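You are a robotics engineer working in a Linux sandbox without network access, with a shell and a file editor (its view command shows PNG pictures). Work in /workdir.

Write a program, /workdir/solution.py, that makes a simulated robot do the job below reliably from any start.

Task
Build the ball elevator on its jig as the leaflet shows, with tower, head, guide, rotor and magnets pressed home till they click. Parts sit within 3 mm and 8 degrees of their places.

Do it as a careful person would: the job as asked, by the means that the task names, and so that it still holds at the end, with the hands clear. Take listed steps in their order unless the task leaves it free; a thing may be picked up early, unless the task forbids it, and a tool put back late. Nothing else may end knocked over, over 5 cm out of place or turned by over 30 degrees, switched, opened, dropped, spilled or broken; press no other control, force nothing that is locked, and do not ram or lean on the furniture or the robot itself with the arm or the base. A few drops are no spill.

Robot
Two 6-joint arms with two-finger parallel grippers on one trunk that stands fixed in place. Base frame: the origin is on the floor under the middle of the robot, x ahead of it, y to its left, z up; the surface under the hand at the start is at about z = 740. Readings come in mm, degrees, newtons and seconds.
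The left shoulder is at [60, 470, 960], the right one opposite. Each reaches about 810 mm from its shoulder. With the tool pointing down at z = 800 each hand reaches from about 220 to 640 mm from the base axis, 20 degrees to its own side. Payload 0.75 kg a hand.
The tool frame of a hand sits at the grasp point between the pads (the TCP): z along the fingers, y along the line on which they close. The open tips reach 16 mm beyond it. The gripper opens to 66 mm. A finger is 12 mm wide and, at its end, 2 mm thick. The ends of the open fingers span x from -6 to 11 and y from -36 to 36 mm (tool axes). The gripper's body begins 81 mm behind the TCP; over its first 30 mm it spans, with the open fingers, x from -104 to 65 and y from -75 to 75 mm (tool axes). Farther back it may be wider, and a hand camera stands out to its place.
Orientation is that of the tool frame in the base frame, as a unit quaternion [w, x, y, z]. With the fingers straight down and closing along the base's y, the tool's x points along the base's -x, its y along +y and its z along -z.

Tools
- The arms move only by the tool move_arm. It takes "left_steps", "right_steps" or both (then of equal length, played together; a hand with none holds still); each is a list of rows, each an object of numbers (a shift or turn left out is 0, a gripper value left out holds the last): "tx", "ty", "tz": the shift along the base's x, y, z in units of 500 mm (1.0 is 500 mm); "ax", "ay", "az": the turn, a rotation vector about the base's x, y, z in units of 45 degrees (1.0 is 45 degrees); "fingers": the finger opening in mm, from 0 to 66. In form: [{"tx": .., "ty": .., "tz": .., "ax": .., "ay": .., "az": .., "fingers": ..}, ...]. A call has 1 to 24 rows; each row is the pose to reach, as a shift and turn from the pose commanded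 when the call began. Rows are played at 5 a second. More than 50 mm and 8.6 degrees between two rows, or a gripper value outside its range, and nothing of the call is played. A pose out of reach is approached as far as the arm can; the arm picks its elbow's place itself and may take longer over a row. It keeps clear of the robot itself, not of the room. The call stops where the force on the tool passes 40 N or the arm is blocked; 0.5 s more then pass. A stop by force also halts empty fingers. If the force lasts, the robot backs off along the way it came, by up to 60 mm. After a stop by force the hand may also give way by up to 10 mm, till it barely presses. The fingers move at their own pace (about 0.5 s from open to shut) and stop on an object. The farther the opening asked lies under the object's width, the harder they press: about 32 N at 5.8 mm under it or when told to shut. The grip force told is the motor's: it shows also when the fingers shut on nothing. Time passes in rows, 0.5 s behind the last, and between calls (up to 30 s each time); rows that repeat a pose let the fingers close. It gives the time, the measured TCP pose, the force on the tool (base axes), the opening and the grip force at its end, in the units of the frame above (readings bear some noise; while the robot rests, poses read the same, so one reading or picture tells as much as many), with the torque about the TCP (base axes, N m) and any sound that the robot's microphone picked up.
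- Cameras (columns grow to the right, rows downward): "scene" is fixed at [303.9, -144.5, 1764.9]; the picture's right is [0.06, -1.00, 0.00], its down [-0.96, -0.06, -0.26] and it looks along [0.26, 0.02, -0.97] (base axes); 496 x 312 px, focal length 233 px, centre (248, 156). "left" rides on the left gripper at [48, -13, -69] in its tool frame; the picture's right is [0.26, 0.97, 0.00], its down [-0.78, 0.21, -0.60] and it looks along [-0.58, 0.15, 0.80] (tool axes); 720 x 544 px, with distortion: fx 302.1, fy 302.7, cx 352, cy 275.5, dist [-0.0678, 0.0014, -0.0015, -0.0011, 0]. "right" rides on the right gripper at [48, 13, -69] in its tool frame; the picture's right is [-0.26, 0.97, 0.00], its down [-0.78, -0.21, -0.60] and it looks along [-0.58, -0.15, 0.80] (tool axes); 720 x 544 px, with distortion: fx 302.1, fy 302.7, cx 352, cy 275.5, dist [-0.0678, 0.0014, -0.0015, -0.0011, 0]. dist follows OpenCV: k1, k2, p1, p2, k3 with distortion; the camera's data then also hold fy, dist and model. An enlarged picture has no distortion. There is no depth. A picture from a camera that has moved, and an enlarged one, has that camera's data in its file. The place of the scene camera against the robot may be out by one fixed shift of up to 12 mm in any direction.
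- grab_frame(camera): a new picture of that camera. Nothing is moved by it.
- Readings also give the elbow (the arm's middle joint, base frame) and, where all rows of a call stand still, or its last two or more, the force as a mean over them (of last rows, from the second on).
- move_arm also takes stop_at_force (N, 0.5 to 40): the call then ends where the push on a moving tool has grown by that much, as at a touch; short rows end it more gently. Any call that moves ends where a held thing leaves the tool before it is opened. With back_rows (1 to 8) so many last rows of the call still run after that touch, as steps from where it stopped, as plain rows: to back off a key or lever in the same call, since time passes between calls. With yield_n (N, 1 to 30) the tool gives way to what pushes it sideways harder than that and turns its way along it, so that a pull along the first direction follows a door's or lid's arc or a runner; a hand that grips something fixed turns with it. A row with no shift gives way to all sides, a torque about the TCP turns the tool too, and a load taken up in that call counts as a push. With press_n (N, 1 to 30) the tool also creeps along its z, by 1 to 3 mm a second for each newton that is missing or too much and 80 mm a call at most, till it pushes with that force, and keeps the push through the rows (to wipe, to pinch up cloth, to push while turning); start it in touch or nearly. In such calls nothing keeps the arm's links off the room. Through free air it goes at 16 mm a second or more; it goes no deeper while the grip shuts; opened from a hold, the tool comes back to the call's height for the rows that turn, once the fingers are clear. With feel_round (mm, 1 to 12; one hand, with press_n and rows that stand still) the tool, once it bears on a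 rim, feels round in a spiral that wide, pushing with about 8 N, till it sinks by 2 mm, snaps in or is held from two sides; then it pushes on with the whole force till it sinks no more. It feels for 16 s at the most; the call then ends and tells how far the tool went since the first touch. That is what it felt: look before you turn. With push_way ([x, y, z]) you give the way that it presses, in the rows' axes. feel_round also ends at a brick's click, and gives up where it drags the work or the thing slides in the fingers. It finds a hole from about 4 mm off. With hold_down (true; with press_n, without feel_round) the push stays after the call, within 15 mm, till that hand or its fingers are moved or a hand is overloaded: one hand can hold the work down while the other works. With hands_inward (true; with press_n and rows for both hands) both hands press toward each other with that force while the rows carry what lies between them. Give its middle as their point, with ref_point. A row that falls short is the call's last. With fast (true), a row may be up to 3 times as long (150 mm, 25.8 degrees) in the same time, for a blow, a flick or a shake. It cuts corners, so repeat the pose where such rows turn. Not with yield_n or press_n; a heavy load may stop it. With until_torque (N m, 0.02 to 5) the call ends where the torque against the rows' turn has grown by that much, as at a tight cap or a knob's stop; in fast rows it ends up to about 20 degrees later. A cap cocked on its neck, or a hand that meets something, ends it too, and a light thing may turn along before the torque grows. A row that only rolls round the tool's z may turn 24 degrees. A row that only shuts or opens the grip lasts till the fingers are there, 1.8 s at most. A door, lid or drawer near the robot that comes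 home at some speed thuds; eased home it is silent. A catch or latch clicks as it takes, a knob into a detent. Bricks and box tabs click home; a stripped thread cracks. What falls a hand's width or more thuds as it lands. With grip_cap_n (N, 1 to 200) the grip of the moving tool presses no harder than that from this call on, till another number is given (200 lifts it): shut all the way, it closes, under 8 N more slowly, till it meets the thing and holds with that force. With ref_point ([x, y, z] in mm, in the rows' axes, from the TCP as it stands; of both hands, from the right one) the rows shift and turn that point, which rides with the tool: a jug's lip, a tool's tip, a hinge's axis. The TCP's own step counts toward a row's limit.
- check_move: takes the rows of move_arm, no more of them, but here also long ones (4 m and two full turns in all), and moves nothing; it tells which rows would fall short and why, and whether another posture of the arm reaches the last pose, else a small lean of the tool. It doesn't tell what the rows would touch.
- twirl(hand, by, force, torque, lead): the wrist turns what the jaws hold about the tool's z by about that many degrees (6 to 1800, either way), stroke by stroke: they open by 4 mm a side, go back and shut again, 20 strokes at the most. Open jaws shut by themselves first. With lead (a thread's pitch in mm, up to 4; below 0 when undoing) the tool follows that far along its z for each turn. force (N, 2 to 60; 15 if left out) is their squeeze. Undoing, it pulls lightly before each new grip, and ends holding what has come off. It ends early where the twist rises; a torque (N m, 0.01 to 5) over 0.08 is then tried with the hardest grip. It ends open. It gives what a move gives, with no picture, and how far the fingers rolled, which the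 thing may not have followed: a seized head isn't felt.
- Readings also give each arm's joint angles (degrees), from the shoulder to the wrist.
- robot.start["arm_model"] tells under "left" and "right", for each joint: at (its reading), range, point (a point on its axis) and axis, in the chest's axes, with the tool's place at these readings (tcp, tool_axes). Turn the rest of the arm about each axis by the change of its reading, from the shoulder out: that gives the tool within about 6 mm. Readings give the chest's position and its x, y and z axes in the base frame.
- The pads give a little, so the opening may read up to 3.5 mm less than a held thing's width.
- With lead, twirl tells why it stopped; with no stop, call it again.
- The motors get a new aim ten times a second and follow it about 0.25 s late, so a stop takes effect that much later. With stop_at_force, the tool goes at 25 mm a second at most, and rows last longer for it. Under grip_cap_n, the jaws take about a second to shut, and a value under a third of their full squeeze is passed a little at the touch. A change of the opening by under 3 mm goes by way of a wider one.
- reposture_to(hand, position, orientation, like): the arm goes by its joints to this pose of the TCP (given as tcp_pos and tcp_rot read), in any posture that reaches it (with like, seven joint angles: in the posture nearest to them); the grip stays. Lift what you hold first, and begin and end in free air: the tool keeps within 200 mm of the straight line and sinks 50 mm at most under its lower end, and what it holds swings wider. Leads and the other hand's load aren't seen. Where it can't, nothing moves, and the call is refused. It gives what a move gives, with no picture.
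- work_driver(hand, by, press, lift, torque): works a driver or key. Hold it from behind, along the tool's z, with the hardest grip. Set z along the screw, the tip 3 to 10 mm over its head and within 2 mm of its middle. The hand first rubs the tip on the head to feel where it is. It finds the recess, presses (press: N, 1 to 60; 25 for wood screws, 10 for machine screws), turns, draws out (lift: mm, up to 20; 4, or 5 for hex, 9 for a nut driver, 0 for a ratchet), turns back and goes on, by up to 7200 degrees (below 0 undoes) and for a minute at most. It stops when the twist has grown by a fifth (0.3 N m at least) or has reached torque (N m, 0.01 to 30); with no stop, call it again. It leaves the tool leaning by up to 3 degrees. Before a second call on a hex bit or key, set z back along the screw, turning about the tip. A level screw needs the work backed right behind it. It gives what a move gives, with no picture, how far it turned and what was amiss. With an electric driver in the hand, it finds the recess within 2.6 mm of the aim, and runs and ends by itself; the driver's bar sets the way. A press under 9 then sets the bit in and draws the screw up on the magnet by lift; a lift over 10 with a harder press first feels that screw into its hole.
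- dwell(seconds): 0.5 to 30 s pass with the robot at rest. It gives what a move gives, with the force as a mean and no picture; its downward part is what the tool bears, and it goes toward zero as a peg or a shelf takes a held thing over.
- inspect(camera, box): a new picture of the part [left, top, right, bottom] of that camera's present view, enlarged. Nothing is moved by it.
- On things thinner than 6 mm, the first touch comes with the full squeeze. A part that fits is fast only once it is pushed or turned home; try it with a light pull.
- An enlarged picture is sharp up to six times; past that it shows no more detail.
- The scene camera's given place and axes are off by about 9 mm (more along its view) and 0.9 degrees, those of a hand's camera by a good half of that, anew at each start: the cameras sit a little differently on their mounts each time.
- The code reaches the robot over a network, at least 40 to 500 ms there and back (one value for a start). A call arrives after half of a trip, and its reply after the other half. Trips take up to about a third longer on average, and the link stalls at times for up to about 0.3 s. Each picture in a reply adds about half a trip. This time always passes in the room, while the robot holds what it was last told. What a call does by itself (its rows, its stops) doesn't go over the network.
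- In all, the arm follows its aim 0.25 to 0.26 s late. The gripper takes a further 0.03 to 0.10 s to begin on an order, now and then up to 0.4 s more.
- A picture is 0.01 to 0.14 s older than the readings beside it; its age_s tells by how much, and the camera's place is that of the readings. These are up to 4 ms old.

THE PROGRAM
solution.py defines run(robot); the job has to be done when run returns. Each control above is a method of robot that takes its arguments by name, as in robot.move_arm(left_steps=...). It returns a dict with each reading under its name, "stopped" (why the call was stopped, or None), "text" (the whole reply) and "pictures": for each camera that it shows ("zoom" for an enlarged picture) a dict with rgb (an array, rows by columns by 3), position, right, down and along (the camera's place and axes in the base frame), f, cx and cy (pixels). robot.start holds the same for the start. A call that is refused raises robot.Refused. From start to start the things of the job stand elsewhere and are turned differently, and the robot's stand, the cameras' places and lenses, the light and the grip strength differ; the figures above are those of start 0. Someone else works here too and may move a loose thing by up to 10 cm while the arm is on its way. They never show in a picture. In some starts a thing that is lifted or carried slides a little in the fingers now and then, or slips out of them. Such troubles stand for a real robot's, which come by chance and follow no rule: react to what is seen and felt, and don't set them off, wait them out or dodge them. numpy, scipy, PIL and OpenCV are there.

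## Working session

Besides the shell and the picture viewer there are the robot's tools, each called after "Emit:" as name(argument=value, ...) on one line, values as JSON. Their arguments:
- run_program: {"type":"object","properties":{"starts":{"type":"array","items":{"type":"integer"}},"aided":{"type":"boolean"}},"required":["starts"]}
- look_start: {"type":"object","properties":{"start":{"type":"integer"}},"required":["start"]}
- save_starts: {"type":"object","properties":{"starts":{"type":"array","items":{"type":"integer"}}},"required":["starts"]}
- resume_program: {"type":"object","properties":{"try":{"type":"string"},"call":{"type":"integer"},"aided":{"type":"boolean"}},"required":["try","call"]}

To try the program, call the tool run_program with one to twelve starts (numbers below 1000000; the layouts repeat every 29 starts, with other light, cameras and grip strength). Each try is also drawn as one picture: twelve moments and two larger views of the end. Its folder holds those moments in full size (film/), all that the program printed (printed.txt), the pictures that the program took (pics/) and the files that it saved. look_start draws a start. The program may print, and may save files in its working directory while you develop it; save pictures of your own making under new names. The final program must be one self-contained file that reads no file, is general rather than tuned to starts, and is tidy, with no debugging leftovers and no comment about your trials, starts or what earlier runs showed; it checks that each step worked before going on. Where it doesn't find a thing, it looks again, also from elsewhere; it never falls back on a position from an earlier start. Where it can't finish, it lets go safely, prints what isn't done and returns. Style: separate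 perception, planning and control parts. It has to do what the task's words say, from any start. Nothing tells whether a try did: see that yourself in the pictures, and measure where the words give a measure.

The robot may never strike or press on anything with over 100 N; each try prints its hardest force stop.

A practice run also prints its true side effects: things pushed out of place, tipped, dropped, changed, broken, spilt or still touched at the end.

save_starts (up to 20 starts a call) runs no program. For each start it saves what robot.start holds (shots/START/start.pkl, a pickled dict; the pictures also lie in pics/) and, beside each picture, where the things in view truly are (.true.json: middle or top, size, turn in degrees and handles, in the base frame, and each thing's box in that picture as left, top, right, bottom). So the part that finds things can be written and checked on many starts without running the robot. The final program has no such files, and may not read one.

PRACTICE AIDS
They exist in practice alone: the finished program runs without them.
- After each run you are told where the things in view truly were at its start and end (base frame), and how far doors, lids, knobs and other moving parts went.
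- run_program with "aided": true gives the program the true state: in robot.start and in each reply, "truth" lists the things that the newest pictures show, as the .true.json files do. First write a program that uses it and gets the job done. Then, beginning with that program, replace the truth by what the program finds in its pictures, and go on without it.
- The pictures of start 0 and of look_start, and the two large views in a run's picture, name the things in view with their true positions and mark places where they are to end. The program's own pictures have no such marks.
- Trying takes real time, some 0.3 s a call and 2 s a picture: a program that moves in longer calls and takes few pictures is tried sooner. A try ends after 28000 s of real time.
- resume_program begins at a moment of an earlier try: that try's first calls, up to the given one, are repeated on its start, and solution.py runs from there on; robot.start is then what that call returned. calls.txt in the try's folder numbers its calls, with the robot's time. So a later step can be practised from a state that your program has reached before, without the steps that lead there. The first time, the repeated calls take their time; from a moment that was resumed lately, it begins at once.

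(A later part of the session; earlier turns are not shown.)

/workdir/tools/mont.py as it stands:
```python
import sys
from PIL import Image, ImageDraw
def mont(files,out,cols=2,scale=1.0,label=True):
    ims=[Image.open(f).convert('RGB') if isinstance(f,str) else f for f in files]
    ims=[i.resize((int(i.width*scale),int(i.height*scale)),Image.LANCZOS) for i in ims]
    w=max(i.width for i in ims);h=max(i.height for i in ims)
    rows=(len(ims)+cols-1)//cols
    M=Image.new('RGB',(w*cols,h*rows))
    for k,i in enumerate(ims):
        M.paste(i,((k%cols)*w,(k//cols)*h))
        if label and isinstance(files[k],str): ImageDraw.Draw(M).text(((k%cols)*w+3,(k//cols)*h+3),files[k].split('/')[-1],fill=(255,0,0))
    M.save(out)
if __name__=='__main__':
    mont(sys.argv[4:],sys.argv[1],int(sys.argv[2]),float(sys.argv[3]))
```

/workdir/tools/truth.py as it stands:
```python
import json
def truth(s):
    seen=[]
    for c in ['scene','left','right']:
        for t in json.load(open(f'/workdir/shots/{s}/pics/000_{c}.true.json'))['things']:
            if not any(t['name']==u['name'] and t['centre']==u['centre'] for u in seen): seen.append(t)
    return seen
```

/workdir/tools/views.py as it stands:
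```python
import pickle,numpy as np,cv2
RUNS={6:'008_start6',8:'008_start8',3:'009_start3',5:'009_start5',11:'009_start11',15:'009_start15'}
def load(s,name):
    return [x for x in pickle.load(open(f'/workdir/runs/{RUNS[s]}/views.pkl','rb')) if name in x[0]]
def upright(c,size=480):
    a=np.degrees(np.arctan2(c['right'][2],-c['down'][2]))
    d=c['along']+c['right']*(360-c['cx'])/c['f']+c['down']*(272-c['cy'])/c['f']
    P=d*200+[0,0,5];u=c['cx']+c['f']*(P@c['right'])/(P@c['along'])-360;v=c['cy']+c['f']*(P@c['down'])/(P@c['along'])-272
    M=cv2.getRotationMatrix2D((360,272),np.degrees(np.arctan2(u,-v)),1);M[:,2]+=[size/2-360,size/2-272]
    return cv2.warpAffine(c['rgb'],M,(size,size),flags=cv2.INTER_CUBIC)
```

View /workdir/tmp/b.png

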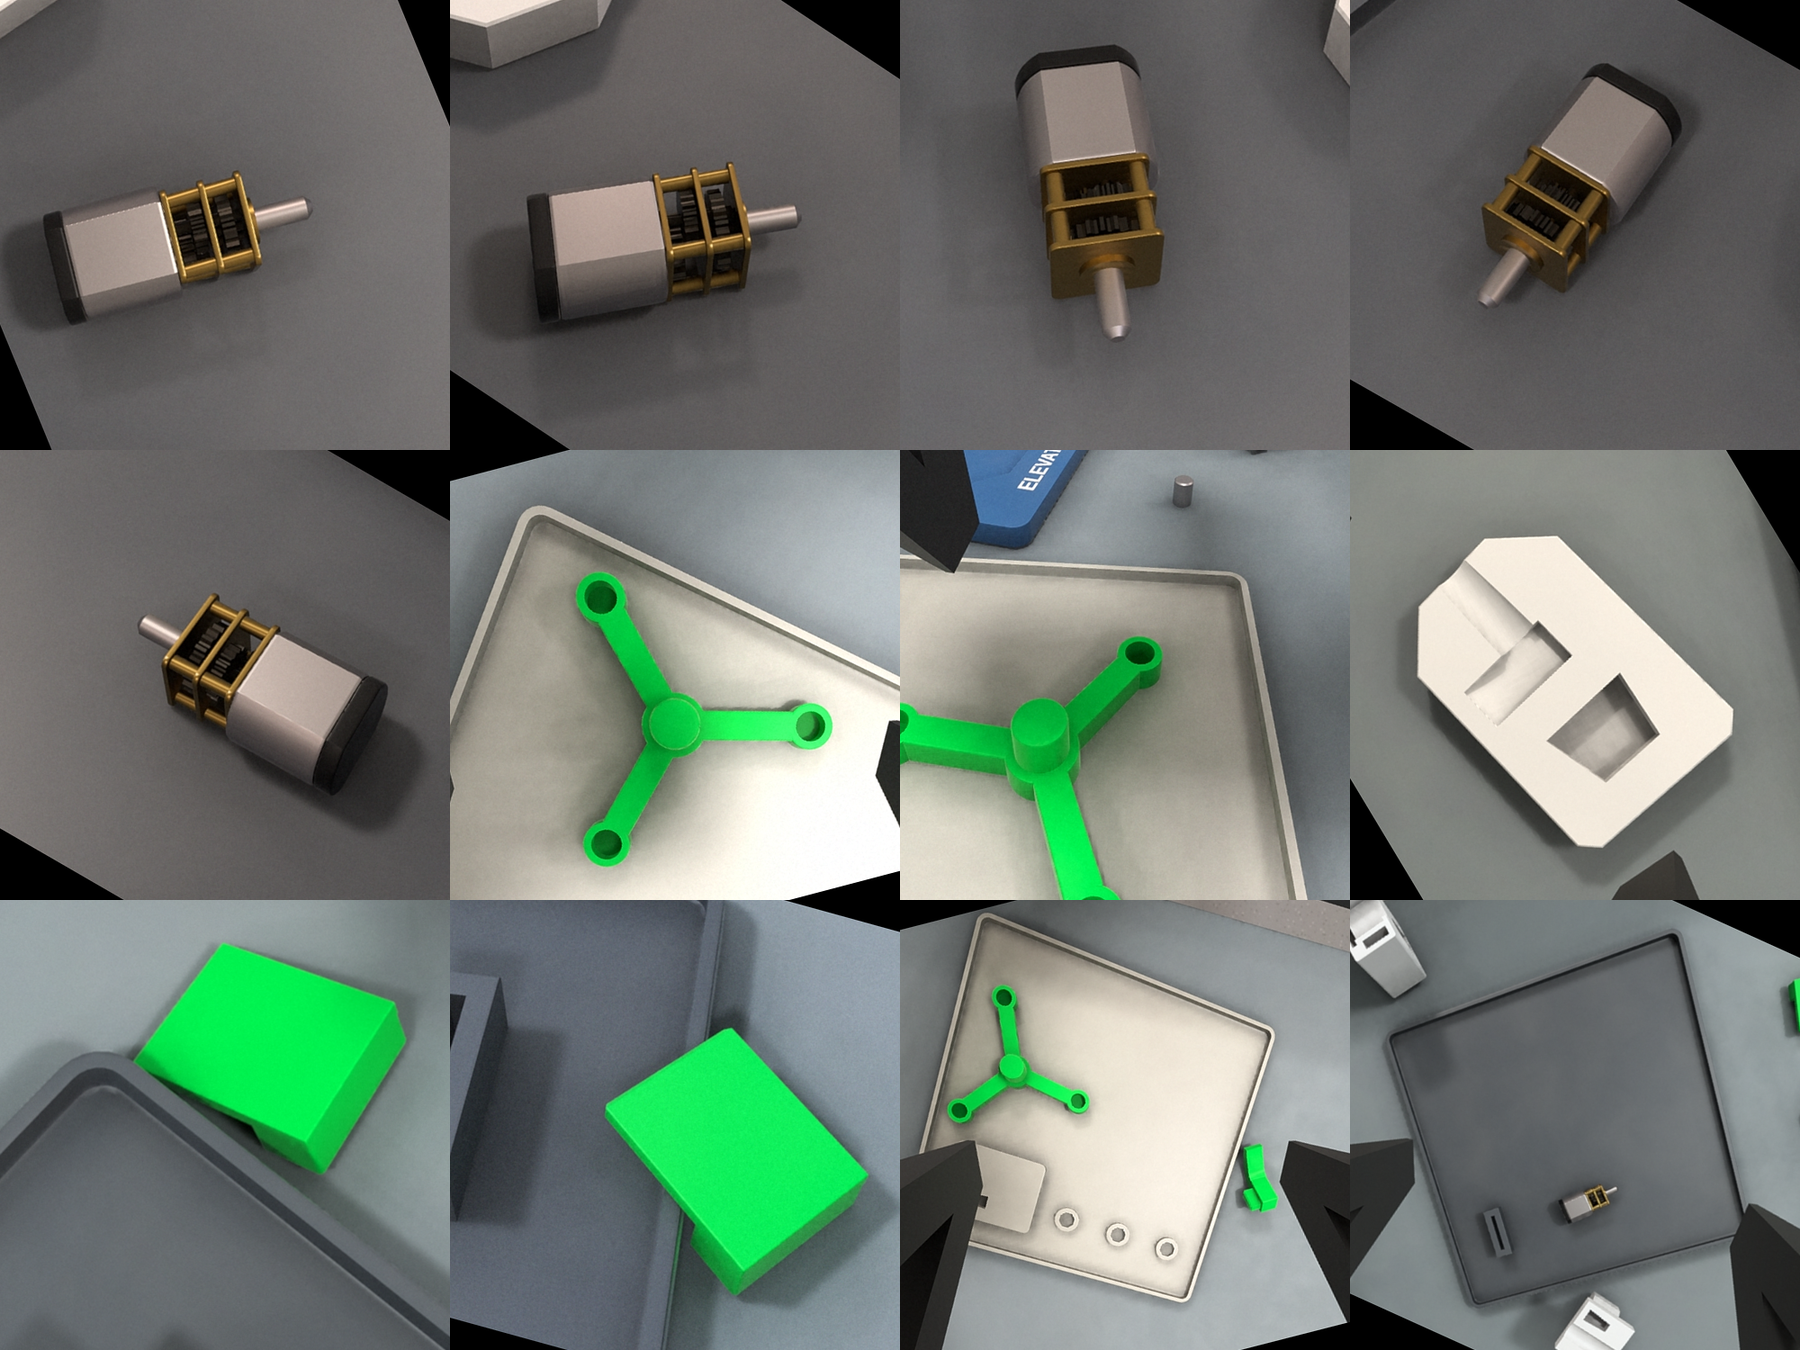

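```bash
cd /workdir; mkdir -p src; cat > src/00_head.py <<'E'
"""Builds the ball elevator on its jig with two soft arms and their hand cameras.

Lengths are in mm and angles in degrees. A pose is a 4 x 4 matrix.
The file runs from geometry and shapes through perception and planning to control and the job itself.
"""
import itertools
from functools import cached_property, lru_cache

import cv2
import numpy as np
from scipy.spatial import ConvexHull, cKDTree
from scipy.spatial.transform import Rotation

E
cat > src/10_geometry.py <<'E'

# ======================================================================================================
# Geometry
# ======================================================================================================

X, Y, Z = np.eye(3)
RAD = np.pi / 180
norm = np.linalg.norm


def unit(v):
    v = np.asarray(v, float)
    return v / np.maximum(norm(v, axis=-1, keepdims=True), 1e-12)


def pose(position=(0, 0, 0), axes=None):
    T = np.eye(4)
    T[:3, 3] = position
    if axes is not None:
        T[:3, :3] = axes
    return T


def shift(x=0.0, y=0.0, z=0.0):
    return pose((x, y, z))


def turn(vector):
    """The pose turned by this rotation vector."""
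    return pose(axes=cv2.Rodrigues(np.asarray(vector, float) * RAD)[0])


def turn_about(point, vector):
    return pose(point) @ turn(vector) @ pose(-np.asarray(point, float))


def turn_of(T):
    return Rotation.from_matrix(T[:3, :3]).as_rotvec(degrees=True)


def turn_between(a, b):
    """The shortest rotation vector that takes direction a to direction b."""
    return unit(np.cross(a, b)) * angle_between(a, b)


def angle_between(a, b):
    return np.arccos(np.clip((unit(a) * unit(b)).sum(-1), -1, 1)) / RAD


def inverse(T):
    return np.linalg.inv(T)


def apply(T, points):
    return np.asarray(points, float) @ T[:3, :3].T + T[:3, 3]


def nudged(T, step):
    """T moved by a shift and a rotation vector given in its own axes."""
    return T @ pose(step[:3]) @ turn(step[3:])


def difference(A, B):
    """The step for which nudged(A, step) is B."""
    E = inverse(A) @ B
    return np.r_[E[:3, 3], turn_of(E)]


def gap(A, B):
    """Distance and angle between two poses."""
    step = difference(A, B)
    return norm(step[:3]), norm(step[3:])


def axes_from(z, y):
    """Axes with this z, and y as near to the given one as can be; works on stacks of vectors."""
    z, y = np.broadcast_arrays(unit(z), y)
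    x = unit(np.cross(y, z))
    return np.stack([x, np.cross(z, x), z], -1)


def poses(positions, axes):
    positions, _ = np.broadcast_arrays(positions, axes[..., 0])
    T = np.zeros(positions.shape[:-1] + (4, 4))
    T[..., :3, :3], T[..., :3, 3], T[..., 3, 3] = axes, positions, 1
    return T


def heading(azimuth, elevation=0.0):
    a, e = np.broadcast_arrays(np.multiply(azimuth, RAD), np.multiply(elevation, RAD))
    return np.stack([np.cos(a) * np.cos(e), np.sin(a) * np.cos(e), np.sin(e)], -1)


def carry_over(T):
    """The matrix that gives a small step of a frame as the step of frame T, which rides on it."""
    back = T[:3, :3].T
    M = np.zeros((6, 6))
    M[:3, :3] = M[3:, 3:] = back
    M[:3, 3:] = back @ np.cross(np.eye(3), T[:3, 3]).T * RAD
    return M


def box(x0, x1, y0, y1, z0, z1):
    return np.array(list(itertools.product((x0, x1), (y0, y1), (z0, z1))), float)


def prism(outline, low, high, axis=2):
    """The corners of a convex outline drawn out along an axis."""
    outline = np.asarray(outline, float)
    return np.vstack([np.insert(outline, axis, level, axis=1) for level in (low, high)])


def circle(radius, centre=(0, 0), sides=24):
    return centre + radius * (1 + 3.3 / sides ** 2) * heading(np.arange(sides) * 360 / sides)[:, :2]


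def rounded(x0, x1, y0, y1, radius):
    corners = [(x1 - radius, y1 - radius), (x0 + radius, y1 - radius),
               (x0 + radius, y0 + radius), (x1 - radius, y0 + radius)]
    return np.vstack([c + radius * heading(90 * k + np.linspace(0, 90, 5))[:, :2] for k, c in enumerate(corners)])


def mirrored(half):
    """An outline from its half at positive y."""
    return np.vstack([half, np.multiply(half, (1, -1))])


def planes_of(corners):
    planes = ConvexHull(corners).equations
    alike = np.abs(planes[:, None] - planes[None]).max(-1) < 1e-4
    return planes[alike.argmax(1) == np.arange(len(planes))]


def clipped(corners, plane):
    """The part of a convex piece behind a plane, or None."""
    height = corners @ plane[:3] + plane[3]
    if height.min() > -1e-3:
        return None
    low, high = height < -1e-6, height > 1e-6
    share = (height[low][:, None] / (height[low][:, None] - height[high]))[..., None]
    crossings = corners[low][:, None] * (1 - share) + corners[high] * share
    points = np.vstack([corners[~high], crossings.reshape(-1, 3)])
    return points[ConvexHull(points).vertices]


def carved(pieces, *holes):
    """Convex pieces that fill the given ones less the convex holes."""
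    for hole in holes:
        kept, planes = [], planes_of(hole)
        for piece in pieces:
            rest, outside = piece, []
            for plane in planes:
                outside.append(clipped(rest, -plane))
                rest = clipped(rest, plane)
                if rest is None:
                    break
            kept += [piece] if rest is None else [part for part in outside if part is not None]
        pieces = kept
    return pieces


class Shape:
    """A solid made of convex pieces, with points along its edges and over its surface."""

    def __init__(self, pieces, colour="plain", spacing=1.0):
        self.pieces, self.colour, self.spacing = [np.asarray(p, float) for p in pieces], colour, spacing
        planes = [planes_of(p) for p in self.pieces]
        self.planes = np.vstack(planes).astype(np.float32)
        ends = np.cumsum([len(p) for p in planes])
        self.spans = [slice(a, b) for a, b in zip(np.r_[0, ends], ends)]
        corners = np.vstack(self.pieces)
        self.corners = corners[ConvexHull(corners).vertices]
        self.low, self.high = corners.min(0), corners.max(0)
        self.centre = (self.low + self.high) / 2
        self.radius = norm(corners - self.centre, axis=1).max()

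    def heights(self, points):
        return self.planes[:, :3] @ np.asarray(points, np.float32).T + self.planes[:, 3:]

    def distance(self, points):
        """A lower bound of each point's distance; negative inside."""
        heights = self.heights(points)
        return np.min([heights[span].max(0) for span in self.spans], 0)

    def blocks(self, starts, ends, margin):
        """Which of the straight lines pass through the solid, grown by the margin."""
        a = self.heights(starts) - np.float32(margin)
        rate = self.heights(np.atleast_2d(ends)) - np.float32(margin) - a
        falling = rate < 0
        crossing = -a / np.where(falling, rate - np.float32(1e-9), rate + np.float32(1e-9))
        enter, leave = np.where(falling, crossing, np.float32(0)), np.where(falling, np.float32(1), crossing)
        hit = np.zeros(len(starts), bool)
        for span in self.spans:
            hit |= enter[span].max(0, initial=0) < leave[span].min(0, initial=1)
        return hit

    @cached_property
    def edges(self):
        """Points on the edges, their directions, the normals of the two faces, and the inner angles."""
        points, ways, faces = [], [], []
        for piece in self.pieces:
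            hull = ConvexHull(piece)
            normals = hull.equations[:, :3]
            for i, k in zip(*np.nonzero(hull.neighbors > np.arange(len(normals))[:, None])):
                if normals[i] @ normals[hull.neighbors[i, k]] < 0.9999:
                    a, b = piece[np.delete(hull.simplices[i], k)]
                    count = max(1, round(norm(b - a) / self.spacing))
                    points.append(a + np.outer((np.arange(count) + 0.5) / count, b - a))
                    ways += [b - a] * count
                    faces += [normals[i]] * count
        points, ways, first = np.vstack(points), unit(ways), np.array(faces)
        pairs = cKDTree(points).query_pairs(0.55 * self.spacing, output_type="ndarray").T
        twice = (np.abs((ways[pairs[0]] * ways[pairs[1]]).sum(1)) > 0.9999) & \
                (norm(np.cross(points[pairs[0]] - points[pairs[1]], ways[pairs[0]]), axis=1) < 0.01)
        points, ways, first = (np.delete(a, pairs[1][twice], 0) for a in (points, ways, first))
        second = np.cross(ways, first)

        def around(angle):
            angle = np.reshape(angle, (-1, 1)) * RAD
            return first * np.cos(angle) + second * np.sin(angle)

        def solid(angle):
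            return self.distance(points + 0.05 * around(angle)) < 1e-4

        def border(angle, entering):
            for step in 30 / 2 ** np.arange(1, 7):
                angle = np.where(solid(angle + step) == entering, angle, angle + step)
            return angle

        inside = np.stack([solid(a) for a in range(7, 367, 30)], 1)
        enters, leaves = ~inside & np.roll(inside, -1, 1), inside & ~np.roll(inside, -1, 1)
        begin, end = border(7.0 + 30 * enters.argmax(1), True), border(7.0 + 30 * leaves.argmax(1), False)
        inner = (end - begin) % 360
        real = (enters.sum(1) == 1) & (np.abs(inner - 180) > 4)
        return tuple(a[real] for a in (points, ways, around(begin - 90), around(end + 90), inner))

    def outline(self, eye, most=400):
        """The edge points seen from the eye: places, directions, the way outwards, and whether on the rim."""
        points, ways, first, second, inner = self.edges
        sight = eye - points
        faces_a, faces_b = (sight * first).sum(1) > 0, (sight * second).sum(1) > 0
        hiding = (faces_a != faces_b) & (inner < 180)
        index = np.flatnonzero(hiding | faces_a & faces_b & (np.abs(inner - 180) > 32))
        index = index[::1 + len(index) // (2 * most)]
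        index = index[~self.blocks(points[index], eye, -0.02)]
        outwards = unit(np.cross(ways[index], sight[index]))
        outwards *= np.sign((outwards * (first[index] + second[index])).sum(1))[:, None]
        rim = hiding[index]
        beside = points[index][rim] + 0.3 * outwards[rim]
        rim[rim] = ~self.blocks(beside, beside + 2 * self.radius * unit(beside - eye), 0)
        return points[index], ways[index], outwards, rim

E
cat > src/30_vision.py <<'E'

# ======================================================================================================
# Perception: fitting shapes to the edges in pictures
# ======================================================================================================

class Body:
    """Something with a pose, and mostly a shape. One that is mounted on another moves with it."""

    def __init__(self, T, shape=None, on=None):
        self.local, self.shape, self.on = np.array(T, float), shape, on

    @property
    def T(self):
        return self.local if self.on is None else self.on.T @ self.local

    @property
    def centre(self):
        return apply(self.T, self.shape.centre)

    def chain(self):
        return [self] + ([] if self.on is None else self.on.chain())

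    def distance(self, points):
        return self.shape.distance(apply(inverse(self.T), points))

    def hides(self, points, eye, margin):
        back = inverse(self.T)
        points, eye = apply(back, points), apply(back, eye)
        off_line = norm(np.cross(unit(points - eye), self.shape.centre - eye), axis=1)
        hidden = off_line < self.shape.radius + margin
        if hidden.any():
            hidden[hidden] = self.shape.blocks(points[hidden], eye, margin)
        return hidden


class View:
    """A picture without distortion, and the camera (a Body: x right, y down, z along) that took it."""

    def __init__(self, picture, camera):
        self.rgb, self.f, self.camera = np.ascontiguousarray(picture["rgb"]), float(picture["f"]), camera
        self.middle = np.array([picture["cx"], picture["cy"]], float) - 0.5
        self.size = np.array(self.rgb.shape[1::-1])
        self.layers = {}

    @property
    def eye(self):
        return self.camera.T[:3, 3]

    def project(self, points):
        local = apply(inverse(self.camera.T), points)
        return self.middle + self.f * local[..., :2] / np.maximum(local[..., 2:], 1.0)

    def shows(self, pixels, border=3):
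        return ((pixels > border) & (pixels < self.size - 1 - border)).all(-1)

    def rays(self, pixels):
        flat = (np.asarray(pixels, float) - self.middle) / self.f
        return unit(np.insert(flat, 2, 1, axis=-1)) @ self.camera.T[:3, :3].T

    def on_level(self, pixels, z):
        rays = self.rays(pixels)
        return self.eye + rays * (z - self.eye[2]) / np.minimum(rays[..., 2:], -0.02)

    def tint(self, colour):
        """How surely each pixel has this colour, from 0 to 1."""
        r, g, b = cv2.split(cv2.GaussianBlur(self.rgb, (0, 0), 0.7).astype(np.float32))
        if colour == "green":
            return np.clip((g - np.maximum(r, b) - 4) / (g + 15) * 3.2 - 0.2, 0, 1)
        if colour == "blue":
            return np.clip(np.minimum((b - r - 3) / (b + 15) * 4 - 1.0, (b - g) / (b + 15) * 8 - 0.4), 0, 1)
        return np.clip(np.minimum((np.minimum(r, 1.3 * g) - b - 4) / (r + 15) * 4 - 0.8, (r - g + 6) / 8), 0, 1)

    def slopes(self, level):
        """The colour gradients along the columns and rows, in the picture made 2 ** level times smaller."""
        if level not in self.layers:
            image = self.rgb
            for _ in range(level):
                image = cv2.pyrDown(image)
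            image = cv2.GaussianBlur(image.astype(np.float32), (0, 0), 0.6 if level else 0.9)
            self.layers[level] = [cv2.Sobel(image, -1, *order, scale=0.125) for order in ((1, 0), (0, 1))]
        return self.layers[level]

    def forget(self):
        self.layers = {}


def sample(image, pixels):
    pixels = np.asarray(pixels, np.float32)
    return cv2.remap(image, pixels[..., 0], pixels[..., 1], cv2.INTER_LINEAR, borderMode=cv2.BORDER_REPLICATE)


HUES = {"green": np.float32([-0.6, 1, -0.4]), "blue": np.float32([-1, 0.25, 0.55]),
        "black": np.float32([-0.33, -0.33, -0.33])}


class Trace:
    """The edges of one body as one view should show them, and the edges that it does show nearby."""

    def __init__(self, view, body, others=(), most=400):
        self.view, self.body = view, body
        T, eye = body.T, view.eye
        points, ways, outwards, rim = body.shape.outline(apply(inverse(T), eye), most)
        world = apply(T, points)
        self.whole = len(points)
        seen = view.shows(view.project(world)) & (np.abs((unit(world - eye) * (ways @ T[:3, :3].T)).sum(1)) < 0.97)
        for other in others:
            if other is not body and seen.any():
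                margin = 0.8 if other.shape.colour == "black" else -0.05
                seen[seen] = ~other.hides(world[seen] + unit(eye - world[seen]) * 0.4, eye, margin)
        self.points, self.rim, world = points[seen], rim[seen], world[seen]
        self.pixels = view.project(world)
        along = unit(view.project(world + 0.1 * ways[seen] @ T[:3, :3].T) - self.pixels)
        self.normals = along[:, ::-1] * (1, -1)
        out = view.project(world + 0.1 * outwards[seen] @ T[:3, :3].T) - self.pixels
        self.normals *= np.where((self.normals * out).sum(1) < 0, -1, 1)[:, None]
        self.scale = view.f / max(20.0, (body.centre - eye) @ view.camera.T[:3, 2])

    def __len__(self):
        return len(self.points)

    def search(self, reach):
        """Finds the three clearest edges within reach (pixels) across each point."""
        level = int(np.clip(np.ceil(np.log2(reach / 12)), 0, 3))
        steps = np.arange(-np.ceil(reach / 2 ** level) - 1, np.ceil(reach / 2 ** level) + 2)
        lines = self.pixels[:, None] / 2 ** level + steps[:, None] * self.normals[:, None]
        aside = self.normals[:, None, ::-1] * (1.5, -1.5)
        gx, gy = ((sample(g, lines - aside) + sample(g, lines + aside)) / 2 for g in self.view.slopes(level))
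        nx, ny = np.float32(self.normals).T[:, :, None, None]
        across, along = gx * nx + gy * ny, gx * ny - gy * nx
        strength = np.sqrt(np.einsum("ijk,ijk->ij", across, across) / 3)
        askew = np.sqrt(np.einsum("ijk,ijk->ij", along, along) / 3)
        trust = np.ones(len(self))
        hue = HUES.get(self.body.shape.colour)
        if hue is not None:
            strength[self.rim] = np.maximum(-across[self.rim] @ hue, 0)
            askew[self.rim] = np.abs(along[self.rim] @ hue)
            trust[~self.rim] = 0.6
        left, here, right = strength[:, :-2], strength[:, 1:-1], strength[:, 2:]
        clear = np.maximum(here - 1.5 * askew[:, 1:-1] - 0.5, 0) * (here >= left) * (here > right)
        best = np.argsort(-clear, axis=1)[:, :3]
        left, here, right, clear = (np.take_along_axis(a, best, 1) for a in (left, here, right, clear))
        offsets = (steps[best + 1] + 0.5 * (right - left) / np.maximum(2 * here - left - right, 1e-3)) * 2 ** level
        self.found = (self.pixels * self.normals).sum(1)[:, None] + np.where(clear > 0, offsets, 0)
        halo = (np.abs(best - best[:, :1]) < 5) & (here < 0.25 * here[:, :1])
        self.clarity = clear / (clear + 2.5) * ~halo
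        self.trust = trust

    def misses(self, tolerance):
        """For each point the way (pixels) to the edge that suits it best, and how far that edge is believed."""
        now = (self.view.project(apply(self.body.T, self.points)) * self.normals).sum(1)
        misses = self.found - now[:, None]
        belief = self.clarity * np.maximum(1 - (misses / tolerance) ** 2, 0) ** 2
        best = np.arange(len(self)), belief.argmax(1)
        return misses[best], belief[best]

    def rates(self, body):
        """How fast each point crosses its edge, in pixels, as that body is nudged with it."""
        camera, world = self.view.camera.T, apply(self.body.T, self.points)
        local = apply(inverse(camera), world)
        depth = np.maximum(local[:, 2:], 1.0)
        inward = (self.normals * local[:, :2]).sum(1, keepdims=True) / depth
        T = body.T
        rate = np.hstack([self.normals, -inward]) * self.view.f / depth @ camera[:3, :3].T @ T[:3, :3]
        return np.hstack([rate, np.cross(apply(inverse(T), world), rate) * RAD])

    def support(self, rim_only=False):
        """The share of the points that lie on an edge of the picture."""
        if len(self) < 8:
            return 0.0
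        _, belief = self.misses(max(2.0, 0.45 * self.scale))
        weights = self.rim + 0.0 if rim_only else np.where(self.rim, 1.0, self.trust ** 3)
        return float(np.minimum(2.5 * belief, 1) @ weights / max(weights.sum(), 1))


class Tie:
    """What is known beforehand: a body's pose relative to another (or to the base frame), and how surely."""

    def __init__(self, body, spread, to=None, T=None, axes=None):
        """The spread is (mm, degrees), or six such numbers along and about the axes of a pose riding on the body."""
        self.body, self.to = body, to
        self.T = self.now() if T is None else T
        spread = np.repeat(spread, 3) if len(spread) == 2 else np.asarray(spread)
        self.weights = np.diag(1.0 / spread) @ (np.eye(6) if axes is None else carry_over(axes))

    def now(self):
        return self.body.T if self.to is None else inverse(self.to.T) @ self.body.T

    def rows(self, free):
        J = np.zeros((6, 6 * len(free)))
        for i, body in enumerate(free):
            sign = (body in self.body.chain()) - (self.to is not None and body in self.to.chain())
            if sign:
                J[:, 6 * i:6 * i + 6] = sign * carry_over(inverse(body.T) @ self.body.T)
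        return self.weights @ J, self.weights @ difference(self.now(), self.T)


def fit(pairs, free, ties, reaches, others=(), most=400):
    """Moves the free bodies (cameras too) till the bodies' edges lie on those of the views that they are paired with.

    Each reach (mm) is one round of searching for edges. Gives the last traces and the covariance of the free bodies.
    """
    traces, H = [], np.eye(6 * len(free))
    for reach in reaches:
        traces = [Trace(view, body, others, most) for view, body in pairs]
        used = [trace for trace in traces if len(trace) >= 8]
        for trace in used:
            trace.search(max(3.0, reach * trace.scale))
        for share in (1.3, 0.9, 0.6, 0.45):
            H, pull = 1e-6 * np.eye(6 * len(free)), np.zeros(6 * len(free))
            for tie in ties:
                J, miss = tie.rows(free)
                H, pull = H + J.T @ J, pull + J.T @ miss
            for trace in used:
                miss, belief = trace.misses(max(2.0, share * reach * trace.scale))
                J = np.zeros((len(trace), 6 * len(free)))
                for i, body in enumerate(free):
                    sign = (body in trace.body.chain()) - (body in trace.view.camera.chain())
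                    if sign:
                        J[:, 6 * i:6 * i + 6] = sign * trace.rates(body)
                noise = 0.35 ** 2 + (max(0.05, 0.08 * reach) * trace.scale) ** 2
                weighted = J.T * (belief * trace.trust / noise * min(1.0, 40 / len(trace)))
                H, pull = H + weighted @ J, pull + weighted @ miss
            for body, step in zip(free, np.linalg.solve(H, pull).reshape(-1, 6)):
                body.local = nudged(body.local, step)
    return traces, np.linalg.inv(H)


class Matcher:
    """Slides outlines over a view to find where they fit best, roughly but from far off."""

    BINS = 8

    def __init__(self, view, colour, cell):
        """The cell is the size, in pixels, of the steps of the search."""
        self.view, self.cell, self.signed = view, max(1.0, cell), colour in ("green", "blue")
        image = 80 * view.tint(colour) if self.signed else view.rgb
        image = cv2.resize(image, None, fx=1 / self.cell, fy=1 / self.cell, interpolation=cv2.INTER_AREA)
        image = cv2.GaussianBlur(np.float32(image), (0, 0), 0.7)
        gx, gy = (np.atleast_3d(cv2.Sobel(image, -1, *order, scale=0.125)) for order in ((1, 0), (0, 1)))
        channel = (gx * gx + gy * gy).argmax(-1)[..., None]
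        size, angle = cv2.cartToPolar(*(np.take_along_axis(g, channel, -1)[..., 0] for g in (gx, gy)))
        size = np.maximum(size - 0.7, 0)
        size, self.maps = size / (size + 3), []
        for k in range(self.BINS * (1 + self.signed)):
            match = np.cos(angle - np.float32(k * np.pi / self.BINS))
            match = np.maximum(match, 0) if self.signed else match
            for _ in range(3):
                match *= match
            match *= size
            self.maps.append(0.4 * match + 0.6 * cv2.dilate(match, np.ones((3, 3), np.uint8)))
        self.maps, self.pad = np.array(self.maps), 0

    def slide(self, body, reach, others=()):
        """The best score of the body's outline within reach (mm) across the line of sight, and its pose there."""
        trace = Trace(self.view, body, others, most=70)
        keep = trace.rim if self.signed else np.ones(len(trace), bool)
        if keep.sum() < 8:
            return 0.0, body.T
        span = int(reach * trace.scale / self.cell) + 1
        if span >= self.pad:
            more = span + 2 - self.pad
            self.maps, self.pad = np.pad(self.maps, ((0, 0), (more, more), (more, more))), span + 2
        cells = np.rint((trace.pixels[keep] + 0.5) / self.cell - 0.5).astype(int) + self.pad - span
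        angles = np.arctan2(trace.normals[keep, 1], trace.normals[keep, 0])
        bins = np.rint(angles / np.pi * self.BINS).astype(int) % len(self.maps)
        total = np.zeros((2 * span + 1, 2 * span + 1), np.float32)
        for k, (u, v) in zip(bins, cells):
            total += self.maps[k, v:v + 2 * span + 1, u:u + 2 * span + 1]
        _, best, _, place = cv2.minMaxLoc(cv2.GaussianBlur(total, (0, 0), 0.6))
        eye, centre = self.view.eye, body.centre
        ray = self.view.rays(self.view.project(centre) + (np.array(place) - span) * self.cell)
        return best / keep.sum(), pose(eye + ray * norm(centre - eye) - centre) @ body.T

E
cat > tools/models.py <<'E'
# parametric models used for measuring; P[name] holds the current numbers
import json,os
def m_jig(p):
    pocket=mirrored([(p['f'],p['fy']),(p['fx'],p['w']),(p['bx'],p['w']),(p['b'],p['by'])])
    return Shape(carved([prism(rounded(-p['_L'],p['_L'],-p['W'],p['W'],p['r']),0,p['h'])],prism(pocket,p['z'],20)),'blue',2.0)
def m_foot(p):
    out=mirrored([(-p['_L'],p['fy']),(p['fx'],p['w']),(p['bx'],p['w']),(p['_L'],p['by'])])
    sock=mirrored([(p['s0'],p['sw0']),(p['s1'],p['sw1'])])
    return Shape(carved([prism(out,0,p['h'])],prism(sock,p['sz'],20),box(p['c0'],p['c1'],p['cy0'],p['cy1'],p['cz'],20),prism(circle(p['gr'],(0,p['gz'])),-50,p['c0']+1,0)),'plain',1.3)
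def m_tower(p):
    arch=np.vstack([circle(p['ar'],(0,p['az'])),[(-p['ar'],p['a0']),(p['ar'],p['a0'])]])
    body=carved([prism(rounded(-p['L'],p['L'],-p['_W'],p['_W'],p['r']),0,p['h'])],
        box(-20,20,-p['nw'],p['nw'],p['cz'],80),box(p['c0'],20,-p['cw'],p['cw'],p['cz'],80),box(p['s0'],p['s1'],-p['sw'],p['sw'],p['sz'],80),box(p['s0'],20,-p['bw'],p['bw'],p['sz'],80),
        box(p['l0'],p['l1'],p['ly0'],p['ly1'],p['pz'],80),box(p['r0'],p['r1'],-p['ry1'],-p['ry0'],p['pz'],80),prism(arch,-20,20,0))
    return Shape(body+[prism(mirrored([(p['t0'],p['tw0']),(p['t1'],p['tw1'])]),p['tz'],0)],'plain',1.0)
def m_head(p):
    L=p['L'];W=p['W']
    low=np.vstack([box(-L,L,-W,W,0,p['z1']),box(-L,L,p['n0'],p['n1'],p['z2'],p['z2'])])
    up=np.vstack([box(-L,L,p['n0'],p['n1'],p['z2'],p['z2']),box(p['x0'],p['x0']+p['_len'],p['y0'],p['y1'],p['z3'],p['h'])])
    sock=mirrored([(p['s0'],p['sw0']),(p['s1'],p['sw1'])])+(0,p['sy'])
    return Shape(carved([low],box(-20,20,-p['cw'],p['cw'],-1,p['cz']))+carved([up],prism(sock,p['sz'],80),prism(circle(p['gr'],(p['gy'],p['gz'])),-40,40,0))+
        [box(p['l0'],p['l1'],p['ty0'],p['ty1'],p['tz'],0),box(p['r0'],p['r1'],-p['ty1'],-p['ty0'],p['tz'],0)],'plain',1.0)
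def m_cover(p):
    W=p['W'];t=p['t'];c=p['c'];e=p['e']
    return Shape([np.vstack([box(0,t,-W,W,p['cz'],p['_h']),box(e,t-e,-W+c,W-c,0,0)]),box(0,p['T'],-p['lw'],p['lw'],p['lz'],p['_h'])],'green',0.8)
def m_guide(p):
    o=[(p[f'ox{i}'],p[f'oy{i}']) for i in range(6)];n=[(p[f'ix{i}'],p[f'iy{i}']) for i in range(6)]
    wall=[prism([o[i],o[i+1],n[i+1],n[i]],p['wz'],p['h']) for i in range(5)]
    c=p['c'];t=mirrored([(-p['tl'],p['tw0']),(p['tl'],p['tw1'])]);t2=mirrored([(-p['tl']+c,p['tw0']-c),(p['tl']-c,p['tw1']-c)])
    return Shape(wall+[box(p['x0'],p['x1'],p['y0'],p['y1'],0,p['h']),np.vstack([prism(t,p['tc'],0),prism(t2,p['tz'],0)])],'green',0.8)
def m_motor(p):
    can=clipped(clipped(prism(circle(p['r']),p['x0'],p['x1'],0),np.array([0,0,1,-p['h']])),np.array([0,0,-1,-p['h']]))
    cap=prism([(s*a,t*b) for s in(1,-1) for t in (1,-1) for a,b in ((p['ka'],p['kh']),(p['kw'],p['kb']))],p['x1'],p['_x2'],0)
    pl=[prism(rounded(-p['gw'],p['gw'],-p['gh'],p['gh'],0.8),a,a+p['gt'],0) for a in (0,p['g1'],p['x0']-p['gt'])]
    shaft=np.vstack([prism(circle(p['sr']),p['sc'],0,0),prism(circle(p['se']),p['sx'],0,0)])
    return Shape([can,cap,shaft,prism(circle(p['br']),p['bx'],0,0),box(0,p['x0'],-p['pw'],p['pw'],-p['ph'],p['ph'])]+pl,'plain',0.8)
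def m_rotor(p):
    arm=carved([prism(circle(p['er'],(p['_R'],0)),0,p['eh'])],prism(circle(p['hr'],(p['_R'],0)),p['hz'],20))+[box(0,p['_R']-6,-p['aw'],p['aw'],p['a0'],p['ah'])]
    return Shape([apply(turn(Z*a),q) for a in(0,120,240) for q in arm]+[prism(circle(p['br']),0,p['bh']),prism(circle(p['kr']),p['bh'],p['kh'])],'green',1.2)
def m_magnet(p):
    return Shape([np.vstack([prism(circle(p['_r']),p['c'],p['h']-p['c']),prism(circle(p['_r']-p['c']),0,p['h'])])],'plain',0.8)
P=dict(
jig=dict(_L=75,W=55,r=8,h=14,z=8,f=-45.5,fy=13,fx=-29,w=29.5,bx=40,b=45.5,by=24),
foot=dict(_L=45,fy=13,fx=-29,w=29,bx=40,by=24,h=14,s0=12,s1=31,sw0=13.5,sw1=9.5,sz=3.5,c0=-15,c1=-1,cy0=-14,cy1=14,cz=9,gr=7.5,gz=18.5),
tower=dict(L=14.5,_W=21,r=1.5,h=62,nw=8.4,cz=54,c0=-12,cw=10.4,s0=8.5,s1=12.4,sw=13.4,sz=42,bw=8.4,l0=-11,l1=4.5,ly0=13.3,ly1=18.2,r0=-8.5,r1=2,ry0=13.3,ry1=18.2,pz=55,ar=7,az=28,a0=5,t0=-9,t1=9,tw0=13,tw1=9,tz=-10),
head=dict(L=11,W=21,z1=10,z2=29,n0=-14,n1=14,x0=-18,_len=36,y0=-15,y1=24,z3=49,h=59,s0=-14,s1=2.5,sw0=3.8,sw1=2.8,sy=16.5,sz=50,cw=10.4,cz=8,gr=6.5,gy=0,gz=62.5,l0=-7.5,l1=7.5,r0=-5,r1=5,ty0=13.7,ty1=17.8,tz=-6),
cover=dict(W=13,t=3,c=.8,e=.8,cz=1.2,_h=34,T=10,lw=13,lz=24),
guide=dict(h=13,wz=0,x0=-15,x1=9,y0=-6,y1=6,tl=7.8,tw0=3.4,tw1=2.4,tz=-8,tc=-6.5,c=1,
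  ox0=-14.5,oy0=4.5,ox1=-20,oy1=3,ox2=-25,oy2=-2,ox3=-29,oy3=-11,ox4=-31,oy4=-20,ox5=-31,oy5=-27,ix0=-14.5,iy0=-4.5,ix1=-17,iy1=-5,ix2=-19,iy2=-7,ix3=-22.5,iy3=-14,ix4=-24.5,iy4=-21,ix5=-26,iy5=-28),
motor=dict(r=10,h=8,x0=13,x1=31,_x2=34,ka=6,kh=8,kw=10,kb=3,gw=8,gh=8,gt=1.2,g1=5.8,sr=2,se=1.2,sc=-9,sx=-10,br=3.5,bx=-1,pw=7.5,ph=7.5),
rotor=dict(_R=48,er=7.5,eh=9,hr=5.3,hz=2,aw=5,a0=0.01,ah=8.5,br=10,bh=9,kr=8,kh=23),
magnet=dict(_r=5,c=.5,h=15))
if os.path.exists('/workdir/tools/params.json'):
    for k,v in json.load(open('/workdir/tools/params.json')).items(): P[k].update({a:b for a,b in v.items() if a in P[k] and a[0]!='_'})
E
cat > tools/dev.py <<'E'
import sys,glob,pickle,time,os
sys.path.insert(0,'/workdir/tools')
for f in sorted(glob.glob('/workdir/src/*.py')): exec(compile(open(f).read(),f,'exec'))
from mont import mont,Image
from views import load,upright
from truth import truth
np.set_printoptions(precision=2,suppress=True,linewidth=200)
def campose(c):
    u,_,v=np.linalg.svd(np.stack([c['right'],c['down'],c['along']],1));return pose(c['position'],u@v)
def draw(view,bodies,others=(),zoom=1,crop=True,size=None):
    img=cv2.resize(view.rgb,None,fx=zoom,fy=zoom,interpolation=cv2.INTER_CUBIC);allp=[]
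    for b in bodies:
        t=Trace(view,b,others,2000)
        if len(t)<8: continue
        t.search(4);_,bel=t.misses(max(2,.45*t.scale));allp.append(t.pixels)
        for p,w in zip(t.pixels,bel): cv2.circle(img,tuple(np.rint(((p+.5)*zoom-.5)*16).astype(int)),18,(255,0,255) if w>.2 else (255,0,0),-1,cv2.LINE_AA,4)
    if crop and allp:
        p=np.vstack(allp);c=(p.min(0)+p.max(0))/2*zoom;r=((p.max(0)-p.min(0)).max()/2+25)*zoom
        im=Image.fromarray(img).crop((int(c[0]-r),int(c[1]-r),int(c[0]+r),int(c[1]+r)))
        return im.resize((size,size),Image.LANCZOS) if size else im
    im=Image.fromarray(img)
    return im.resize((size,int(size*im.height/im.width)),Image.LANCZOS) if size else im
E
cat > tools/measure.py <<'E'
exec(open('/workdir/tools/dev.py').read());exec(open('/workdir/tools/models.py').read())
SETS=dict(jig=[(15,'jig'),(3,'jig')],foot=[(6,'foot')],tower=[(8,'tower'),(3,'tower')],head=[(8,'head'),(6,'head')],cover=[(6,'cover')],guide=[(5,'guide'),(6,'guide'),(8,'guide'),(11,'guide')],motor=[(15,'gear'),(3,'gear')],rotor=[(15,'three'),(3,'three')],magnet=[(6,'magnet')])
def build(n,p=None): return globals()['m_'+n](p or P[n])
def init(n):
    S=build(n);out=[]
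    for s,key in SETS[n]:
        o=load(s,key);t=o[0][2];vs=[View(x[4],Body(campose(x[4]))) for x in o]
        if n=='guide': Rs=[pose(axes=R) for R in Rotation.random(5000,random_state=0).as_matrix() if abs(angle_between(R[:,2],Z)-t['tilt'])<5]
        elif n=='cover': Rs=[turn(Z*a)@turn(Y*90) for a in range(0,360,5)]
        elif n in('motor','rotor'): Rs=[turn(Z*a) for a in range(0,360 if n=='motor' else 120,4)]
        else: Rs=[turn(Z*t['yaw'])]
        Ts=[pose(t['centre'])@R@pose(-S.centre*([0,0,1] if n=='rotor' else 1)) for R in Rs]
        ms=[Matcher(v,S.colour,4) for v in vs]
        T=max(Ts,key=lambda T:sum(m.slide(Body(T,S),35)[0] for m in ms[:7:2])) if len(Ts)>1 else Ts[0]
        for x,v,m in zip(o,vs,ms):
            sc,T2=m.slide(Body(T,S),35);b=Body(T2,S)
            tr,_=fit([(v,b)],[b],[Tie(b,(8,3))],[4,3,2,1.5,1])
            out.append([s,x,v,b,tr[0].support()]);v.forget()
    return out
def bundle(n,data,reaches,prior=1.0,fixed=()):
    keys=[k for k in P[n] if k[0]!='_' and k not in fixed];p0=dict(P[n])
    for reach in reaches:
        S=build(n);pts=S.edges[0];D=[]
        for k in keys:
            S2=build(n,{**P[n],k:P[n][k]+0.02});q,w=S2.edges[:2]
            _,j=cKDTree(q).query(pts,4);d=q[j]-pts[:,None];d-=w[j]*(d*w[j]).sum(-1,keepdims=True)
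            cost=norm(d,axis=-1)+(1-np.abs((w[j]*S.edges[1][:,None]).sum(-1)))*5;d=d[np.arange(len(d)),cost.argmin(1)]
            d[cost.min(1)>0.08]=0;D.append(d/0.02)
        D=np.array(D);tree=cKDTree(pts);K=len(keys);H=np.eye(K)/prior**2;g=np.array([p0[k]-P[n][k] for k in keys])/prior**2
        for e in data:
            s,x,v,b,_=e;b.shape=S;tie=Tie(b,(8,3))
            tr=fit([(v,b)],[b],[tie],[reach],most=1000)[0][0];e[4]=tr.support();v.forget()
            if e[4]<0.25: continue
            m,w=tr.misses(max(2,.7*reach*tr.scale));J=tr.rates(b);Jp=np.einsum('knj,nj->nk',D[:,tree.query(tr.points)[1]],J[:,:3])
            A=np.hstack([Jp,J]);W=A.T*(w*tr.trust*0.3);HH=W@A;gg=W@m;HH[K:,K:]+=np.eye(6)*.02
            X_=HH[:K,K:]@np.linalg.inv(HH[K:,K:]);H+=HH[:K,:K]-X_@HH[K:,:K];g+=gg[:K]-X_@gg[K:]
        for k,d in zip(keys,np.linalg.solve(H,g)): P[n][k]=round(float(P[n][k]+d),3)
    sd=np.sqrt(np.diag(np.linalg.inv(H)))
    print(n,' '.join(f"{k}={P[n][k]:.2f}"+('?' if s>.15 else '') for k,s in zip(keys,sd)));print('  support',np.array([e[4] for e in data]))
    S=build(n)
    for e in data: e[3].shape=S
def save(n,data):
    f='/workdir/tools/params.json';Q=json.load(open(f)) if os.path.exists(f) else {}
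    Q[n]=P[n];json.dump(Q,open(f,'w'))
    pickle.dump([(e[0],e[1][1],e[1][2],e[1][3],e[2].camera.T,e[3].T,e[4]) for e in data],open(f'/workdir/tmp/poses_{n}.pkl','wb'))
if __name__=='__main__':
    for n in sys.argv[1:]:
        t0=time.time();d=init(n);bundle(n,d,[2.5,2,1.5,1,.8,.6]);save(n,d)
        good=[e for e in d if e[4]>.25];good=good[::max(1,len(good)//6)][:6]
        mont([draw(e[2],[e[3]],zoom=1.5,size=520) for e in good],f'/workdir/tmp/m_{n}.png',3,1);print('  time',time.time()-t0)
E
export OMP_NUM_THREADS=1 OPENBLAS_NUM_THREADS=1; python3 tools/measure.py jig tower cover motor magnet > tmp/o1.txt 2>&1 & python3 tools/measure.py foot head guide rotor; wait; cat tmp/o1.txt
```

```text
foot fy=13.97 fx=-29.95 w=28.96 bx=40.01 by=24.01 h=12.56 s0=11.29 s1=31.80 sw0=14.30 sw1=10.19 sz=3.65? c0=-16.17 c1=-1.72 cy0=-13.96? cy1=14.00? cz=8.82? gr=8.58 gz=18.64
  support [0.79 0.83 0.82 0.81 0.79 0.84 0.81 0.76 0.78 0.77 0.79]
  time 8.812549591064453
head L=11.26 W=20.68 z1=11.76 z2=28.19 n0=-12.97 n1=13.32 x0=-21.11 y0=-15.81 y1=23.72 z3=46.37 h=55.95 s0=-17.03 s1=-0.72 sw0=4.21 sw1=3.01 sy=15.36 sz=47.91 cw=10.36 cz=8.29 gr=8.18 gy=-0.01 gz=61.57? l0=-7.84 l1=7.90? r0=-5.28? r1=5.25? ty0=13.16 ty1=17.66 tz=-6.97
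  support [0.4  0.89 0.24 0.8  0.8  0.49 0.84 0.87 0.84 0.84 0.8  0.91 0.85 0.54 0.34 0.82 0.83 0.89 0.86 0.49 0.81 0.83]
  time 14.11117672920227
guide h=13.20? wz=0.10? x0=-15.58? x1=9.24? y0=-6.00? y1=5.54? tl=7.80? tw0=3.40? tw1=2.40? tz=-8.00? tc=-6.50? c=1.00? ox0=-14.64? oy0=4.91? ox1=-20.48? oy1=3.35? ox2=-24.20? oy2=-2.47? ox3=-28.90? oy3=-10.81? ox4=-30.96? oy4=-20.01? ox5=-31.00? oy5=-27.00? ix0=-14.50? iy0=-4.50? ix1=-17.00? iy1=-5.00? ix2=-19.00? iy2=-7.00? ix3=-22.50? iy3=-14.00? ix4=-24.50? iy4=-21.00? ix5=-26.00? iy5=-28.00?
  support [0.01 0.02 0.06 0.03 0.02 0.02 0.01 0.09 0.16 0.   0.12 0.04 0.05 0.16 0.03 0.06 0.04 0.02 0.16 0.18 0.01 0.03 0.16 0.02 0.01 0.03 0.03 0.05 0.02 0.32 0.11 0.   0.02 0.05 0.   0.06 0.02 0.03 0.06
 0.02 0.04 0.06]
  time 11.273456811904907
rotor er=7.50? eh=9.00? hr=5.30? hz=2.00? aw=5.00? a0=0.01? ah=8.50? br=10.00? bh=9.00? kr=8.00? kh=23.00?
  support [0.03 0.04 0.06 0.04 0.06 0.04 0.03 0.03 0.04 0.03 0.06 0.05 0.06 0.06 0.06 0.04 0.05 0.03 0.03 0.05 0.03 0.05]
jig W=54.87 r=7.70? h=13.63? z=8.86? f=-45.43? fy=13.97? fx=-29.80? w=29.47 bx=40.27? b=45.54? by=24.20?
  support [0.5  0.5  0.93 0.27 0.25 0.29 0.14 0.1  0.41 0.27 0.15 0.21 0.45 0.11 0.24]
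  time 4.293708324432373
tower L=14.53 r=1.40 h=62.33 nw=8.28 cz=54.34 c0=-11.87 cw=10.27 s0=8.98 s1=12.23 sw=13.25 sz=42.50 bw=7.97 l0=-11.24 l1=5.23 ly0=13.10 ly1=18.16 r0=-8.71 r1=2.73 ry0=13.13 ry1=18.16 pz=54.66? ar=6.91 az=29.34 a0=5.63 t0=-9.86? t1=9.80? tw0=13.97? tw1=10.06 tz=-8.37?
  support [0.49 0.86 0.18 0.81 0.86 0.9  0.83 0.76 0.89 0.81 0.85 0.83 0.88 0.78 0.84 0.83 0.81 0.87 0.84]
  time 25.90949010848999
cover W=13.00? t=3.00? c=0.80? e=0.80? cz=1.20? T=10.00? lw=13.00? lz=24.00?
  support [0.05 0.05 0.14 0.05 0.06 0.01 0.   0.05 0.01 0.05 0.  ]
Traceback (most recent call last):
  File "/workdir/tools/measure.py", line 50, in <module>
    mont([draw(e[2],[e[3]],zoom=1.5,size=520) for e in good],f'/workdir/tmp/m_{n}.png',3,1);print('  time',time.time()-t0)
    ~~~~^^^^^^^^^^^^^^^^^^^^^^^^^^^^^^^^^^^^^^^^^^^^^^^^^^^^^^^^^^^^^^^^^^^^^^^^^^^^^^^^^^^
  File "/workdir/tools/mont.py", line 6, in mont
    w=max(i.width for i in ims);h=max(i.height for i in ims)
ValueError: max() iterable argument is emptyTraceback (most recent call last):
  File "/workdir/tools/measure.py", line 50, in <module>
    mont([draw(e[2],[e[3]],zoom=1.5,size=520) for e in good],f'/workdir/tmp/m_{n}.png',3,1);print('  time',time.time()-t0)
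    ~~~~^^^^^^^^^^^^^^^^^^^^^^^^^^^^^^^^^^^^^^^^^^^^^^^^^^^^^^^^^^^^^^^^^^^^^^^^^^^^^^^^^^^
  File "/workdir/tools/mont.py", line 6, in mont
    w=max(i.width for i in ims);h=max(i.height for i in ims)
ValueError: max() iterable argument is empty
```

```bash
cd /workdir; sed -i 's/image = 80 \* view.tint(colour)/image = -80 * view.tint(colour)/' src/30_vision.py; python3 - <<'E'
import json;Q=json.load(open('tools/params.json'))
for k in('guide','rotor','cover','jig'):Q.pop(k,None)
json.dump(Q,open('tools/params.json','w'))
E
export OMP_NUM_THREADS=1 OPENBLAS_NUM_THREADS=1; python3 tools/measure.py jig cover motor magnet > tmp/o1.txt 2>&1 & python3 tools/measure.py guide rotor; wait; cat tmp/o1.txt; python3 tools/mont.py tmp/a.png 1 1 tmp/m_guide.png tmp/m_motor.png
```

```text
guide h=12.90 wz=-0.35 x0=-13.32 x1=9.95 y0=-7.43 y1=5.83 tl=8.12 tw0=3.98 tw1=2.79 tz=-8.27 tc=-7.38 c=1.04 ox0=-14.06? oy0=3.27 ox1=-19.92? oy1=0.73 ox2=-25.05? oy2=-4.79? ox3=-28.64? oy3=-12.28? ox4=-30.73? oy4=-20.35? ox5=-31.18? oy5=-26.72 ix0=-12.99 iy0=-7.68 ix1=-14.71? iy1=-6.56? ix2=-17.31? iy2=-9.72? ix3=-19.77 iy3=-14.03? ix4=-24.38? iy4=-23.02? ix5=-26.27 iy5=-28.47
  support [0.96 0.94 0.9  0.93 0.93 0.91 0.91 0.94 0.9  0.89 0.91 0.42 0.23 0.65 0.4  0.32 0.21 0.48 0.62 0.37 0.88 0.52 0.9  0.36 0.47 0.61 0.93 0.93 0.94 0.31 0.36 0.87 0.89 0.96 0.86 0.87 0.9  0.93 0.94
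 0.93 0.67 0.94]
  time 11.932066679000854
rotor er=7.99 eh=9.69 hr=5.24 hz=2.94? aw=4.98 a0=0.06 ah=9.56 br=11.09 bh=9.42 kr=7.91 kh=22.72
  support [0.9  0.91 0.92 0.94 0.17 0.89 0.94 0.9  0.88 0.86 0.11 0.97 0.95 0.94 0.94 0.91 0.95 0.91 0.96 0.93 0.94 0.95]
  time 14.423985719680786
jig W=54.94 r=7.46 h=11.60? z=6.70? f=-45.54 fy=14.15 fx=-30.21 w=29.50 bx=40.31? b=45.61 by=24.22?
  support [0.95 0.98 0.94 0.93 0.98 0.76 0.94 0.98 0.89 0.81 0.77 0.83 0.99 0.91 0.91]
  time 3.56766939163208
cover W=12.99 t=2.61 c=1.23? e=1.24 cz=0.88 T=9.65 lw=12.82 lz=23.41
  support [1.   0.89 0.97 0.87 0.97 0.95 0.99 0.97 0.97 0.97 0.99]
  time 2.2900631427764893
motor r=10.23 h=8.03 x0=13.75 x1=30.64 ka=6.38 kh=8.23 kw=10.02 kb=2.98 gw=8.17 gh=8.14 gt=1.07 g1=6.15 sr=2.00 se=2.04 sc=-9.01? sx=-9.83 br=4.13 bx=-1.05 pw=7.28 ph=6.46
  support [0.78 0.8  0.88 0.78 0.71 0.83 0.74 0.74 0.76 0.9  0.8  0.75 0.79 0.87 0.77 0.76 0.78 0.73 0.76 0.78 0.9  0.76]
  time 8.125432968139648
magnet c=-0.03 h=14.37?
  support [0.76 0.88 0.82 0.81 0.58 0.89 0.9  0.8  0.81 0.82 0.73]
  time 1.642991304397583
```

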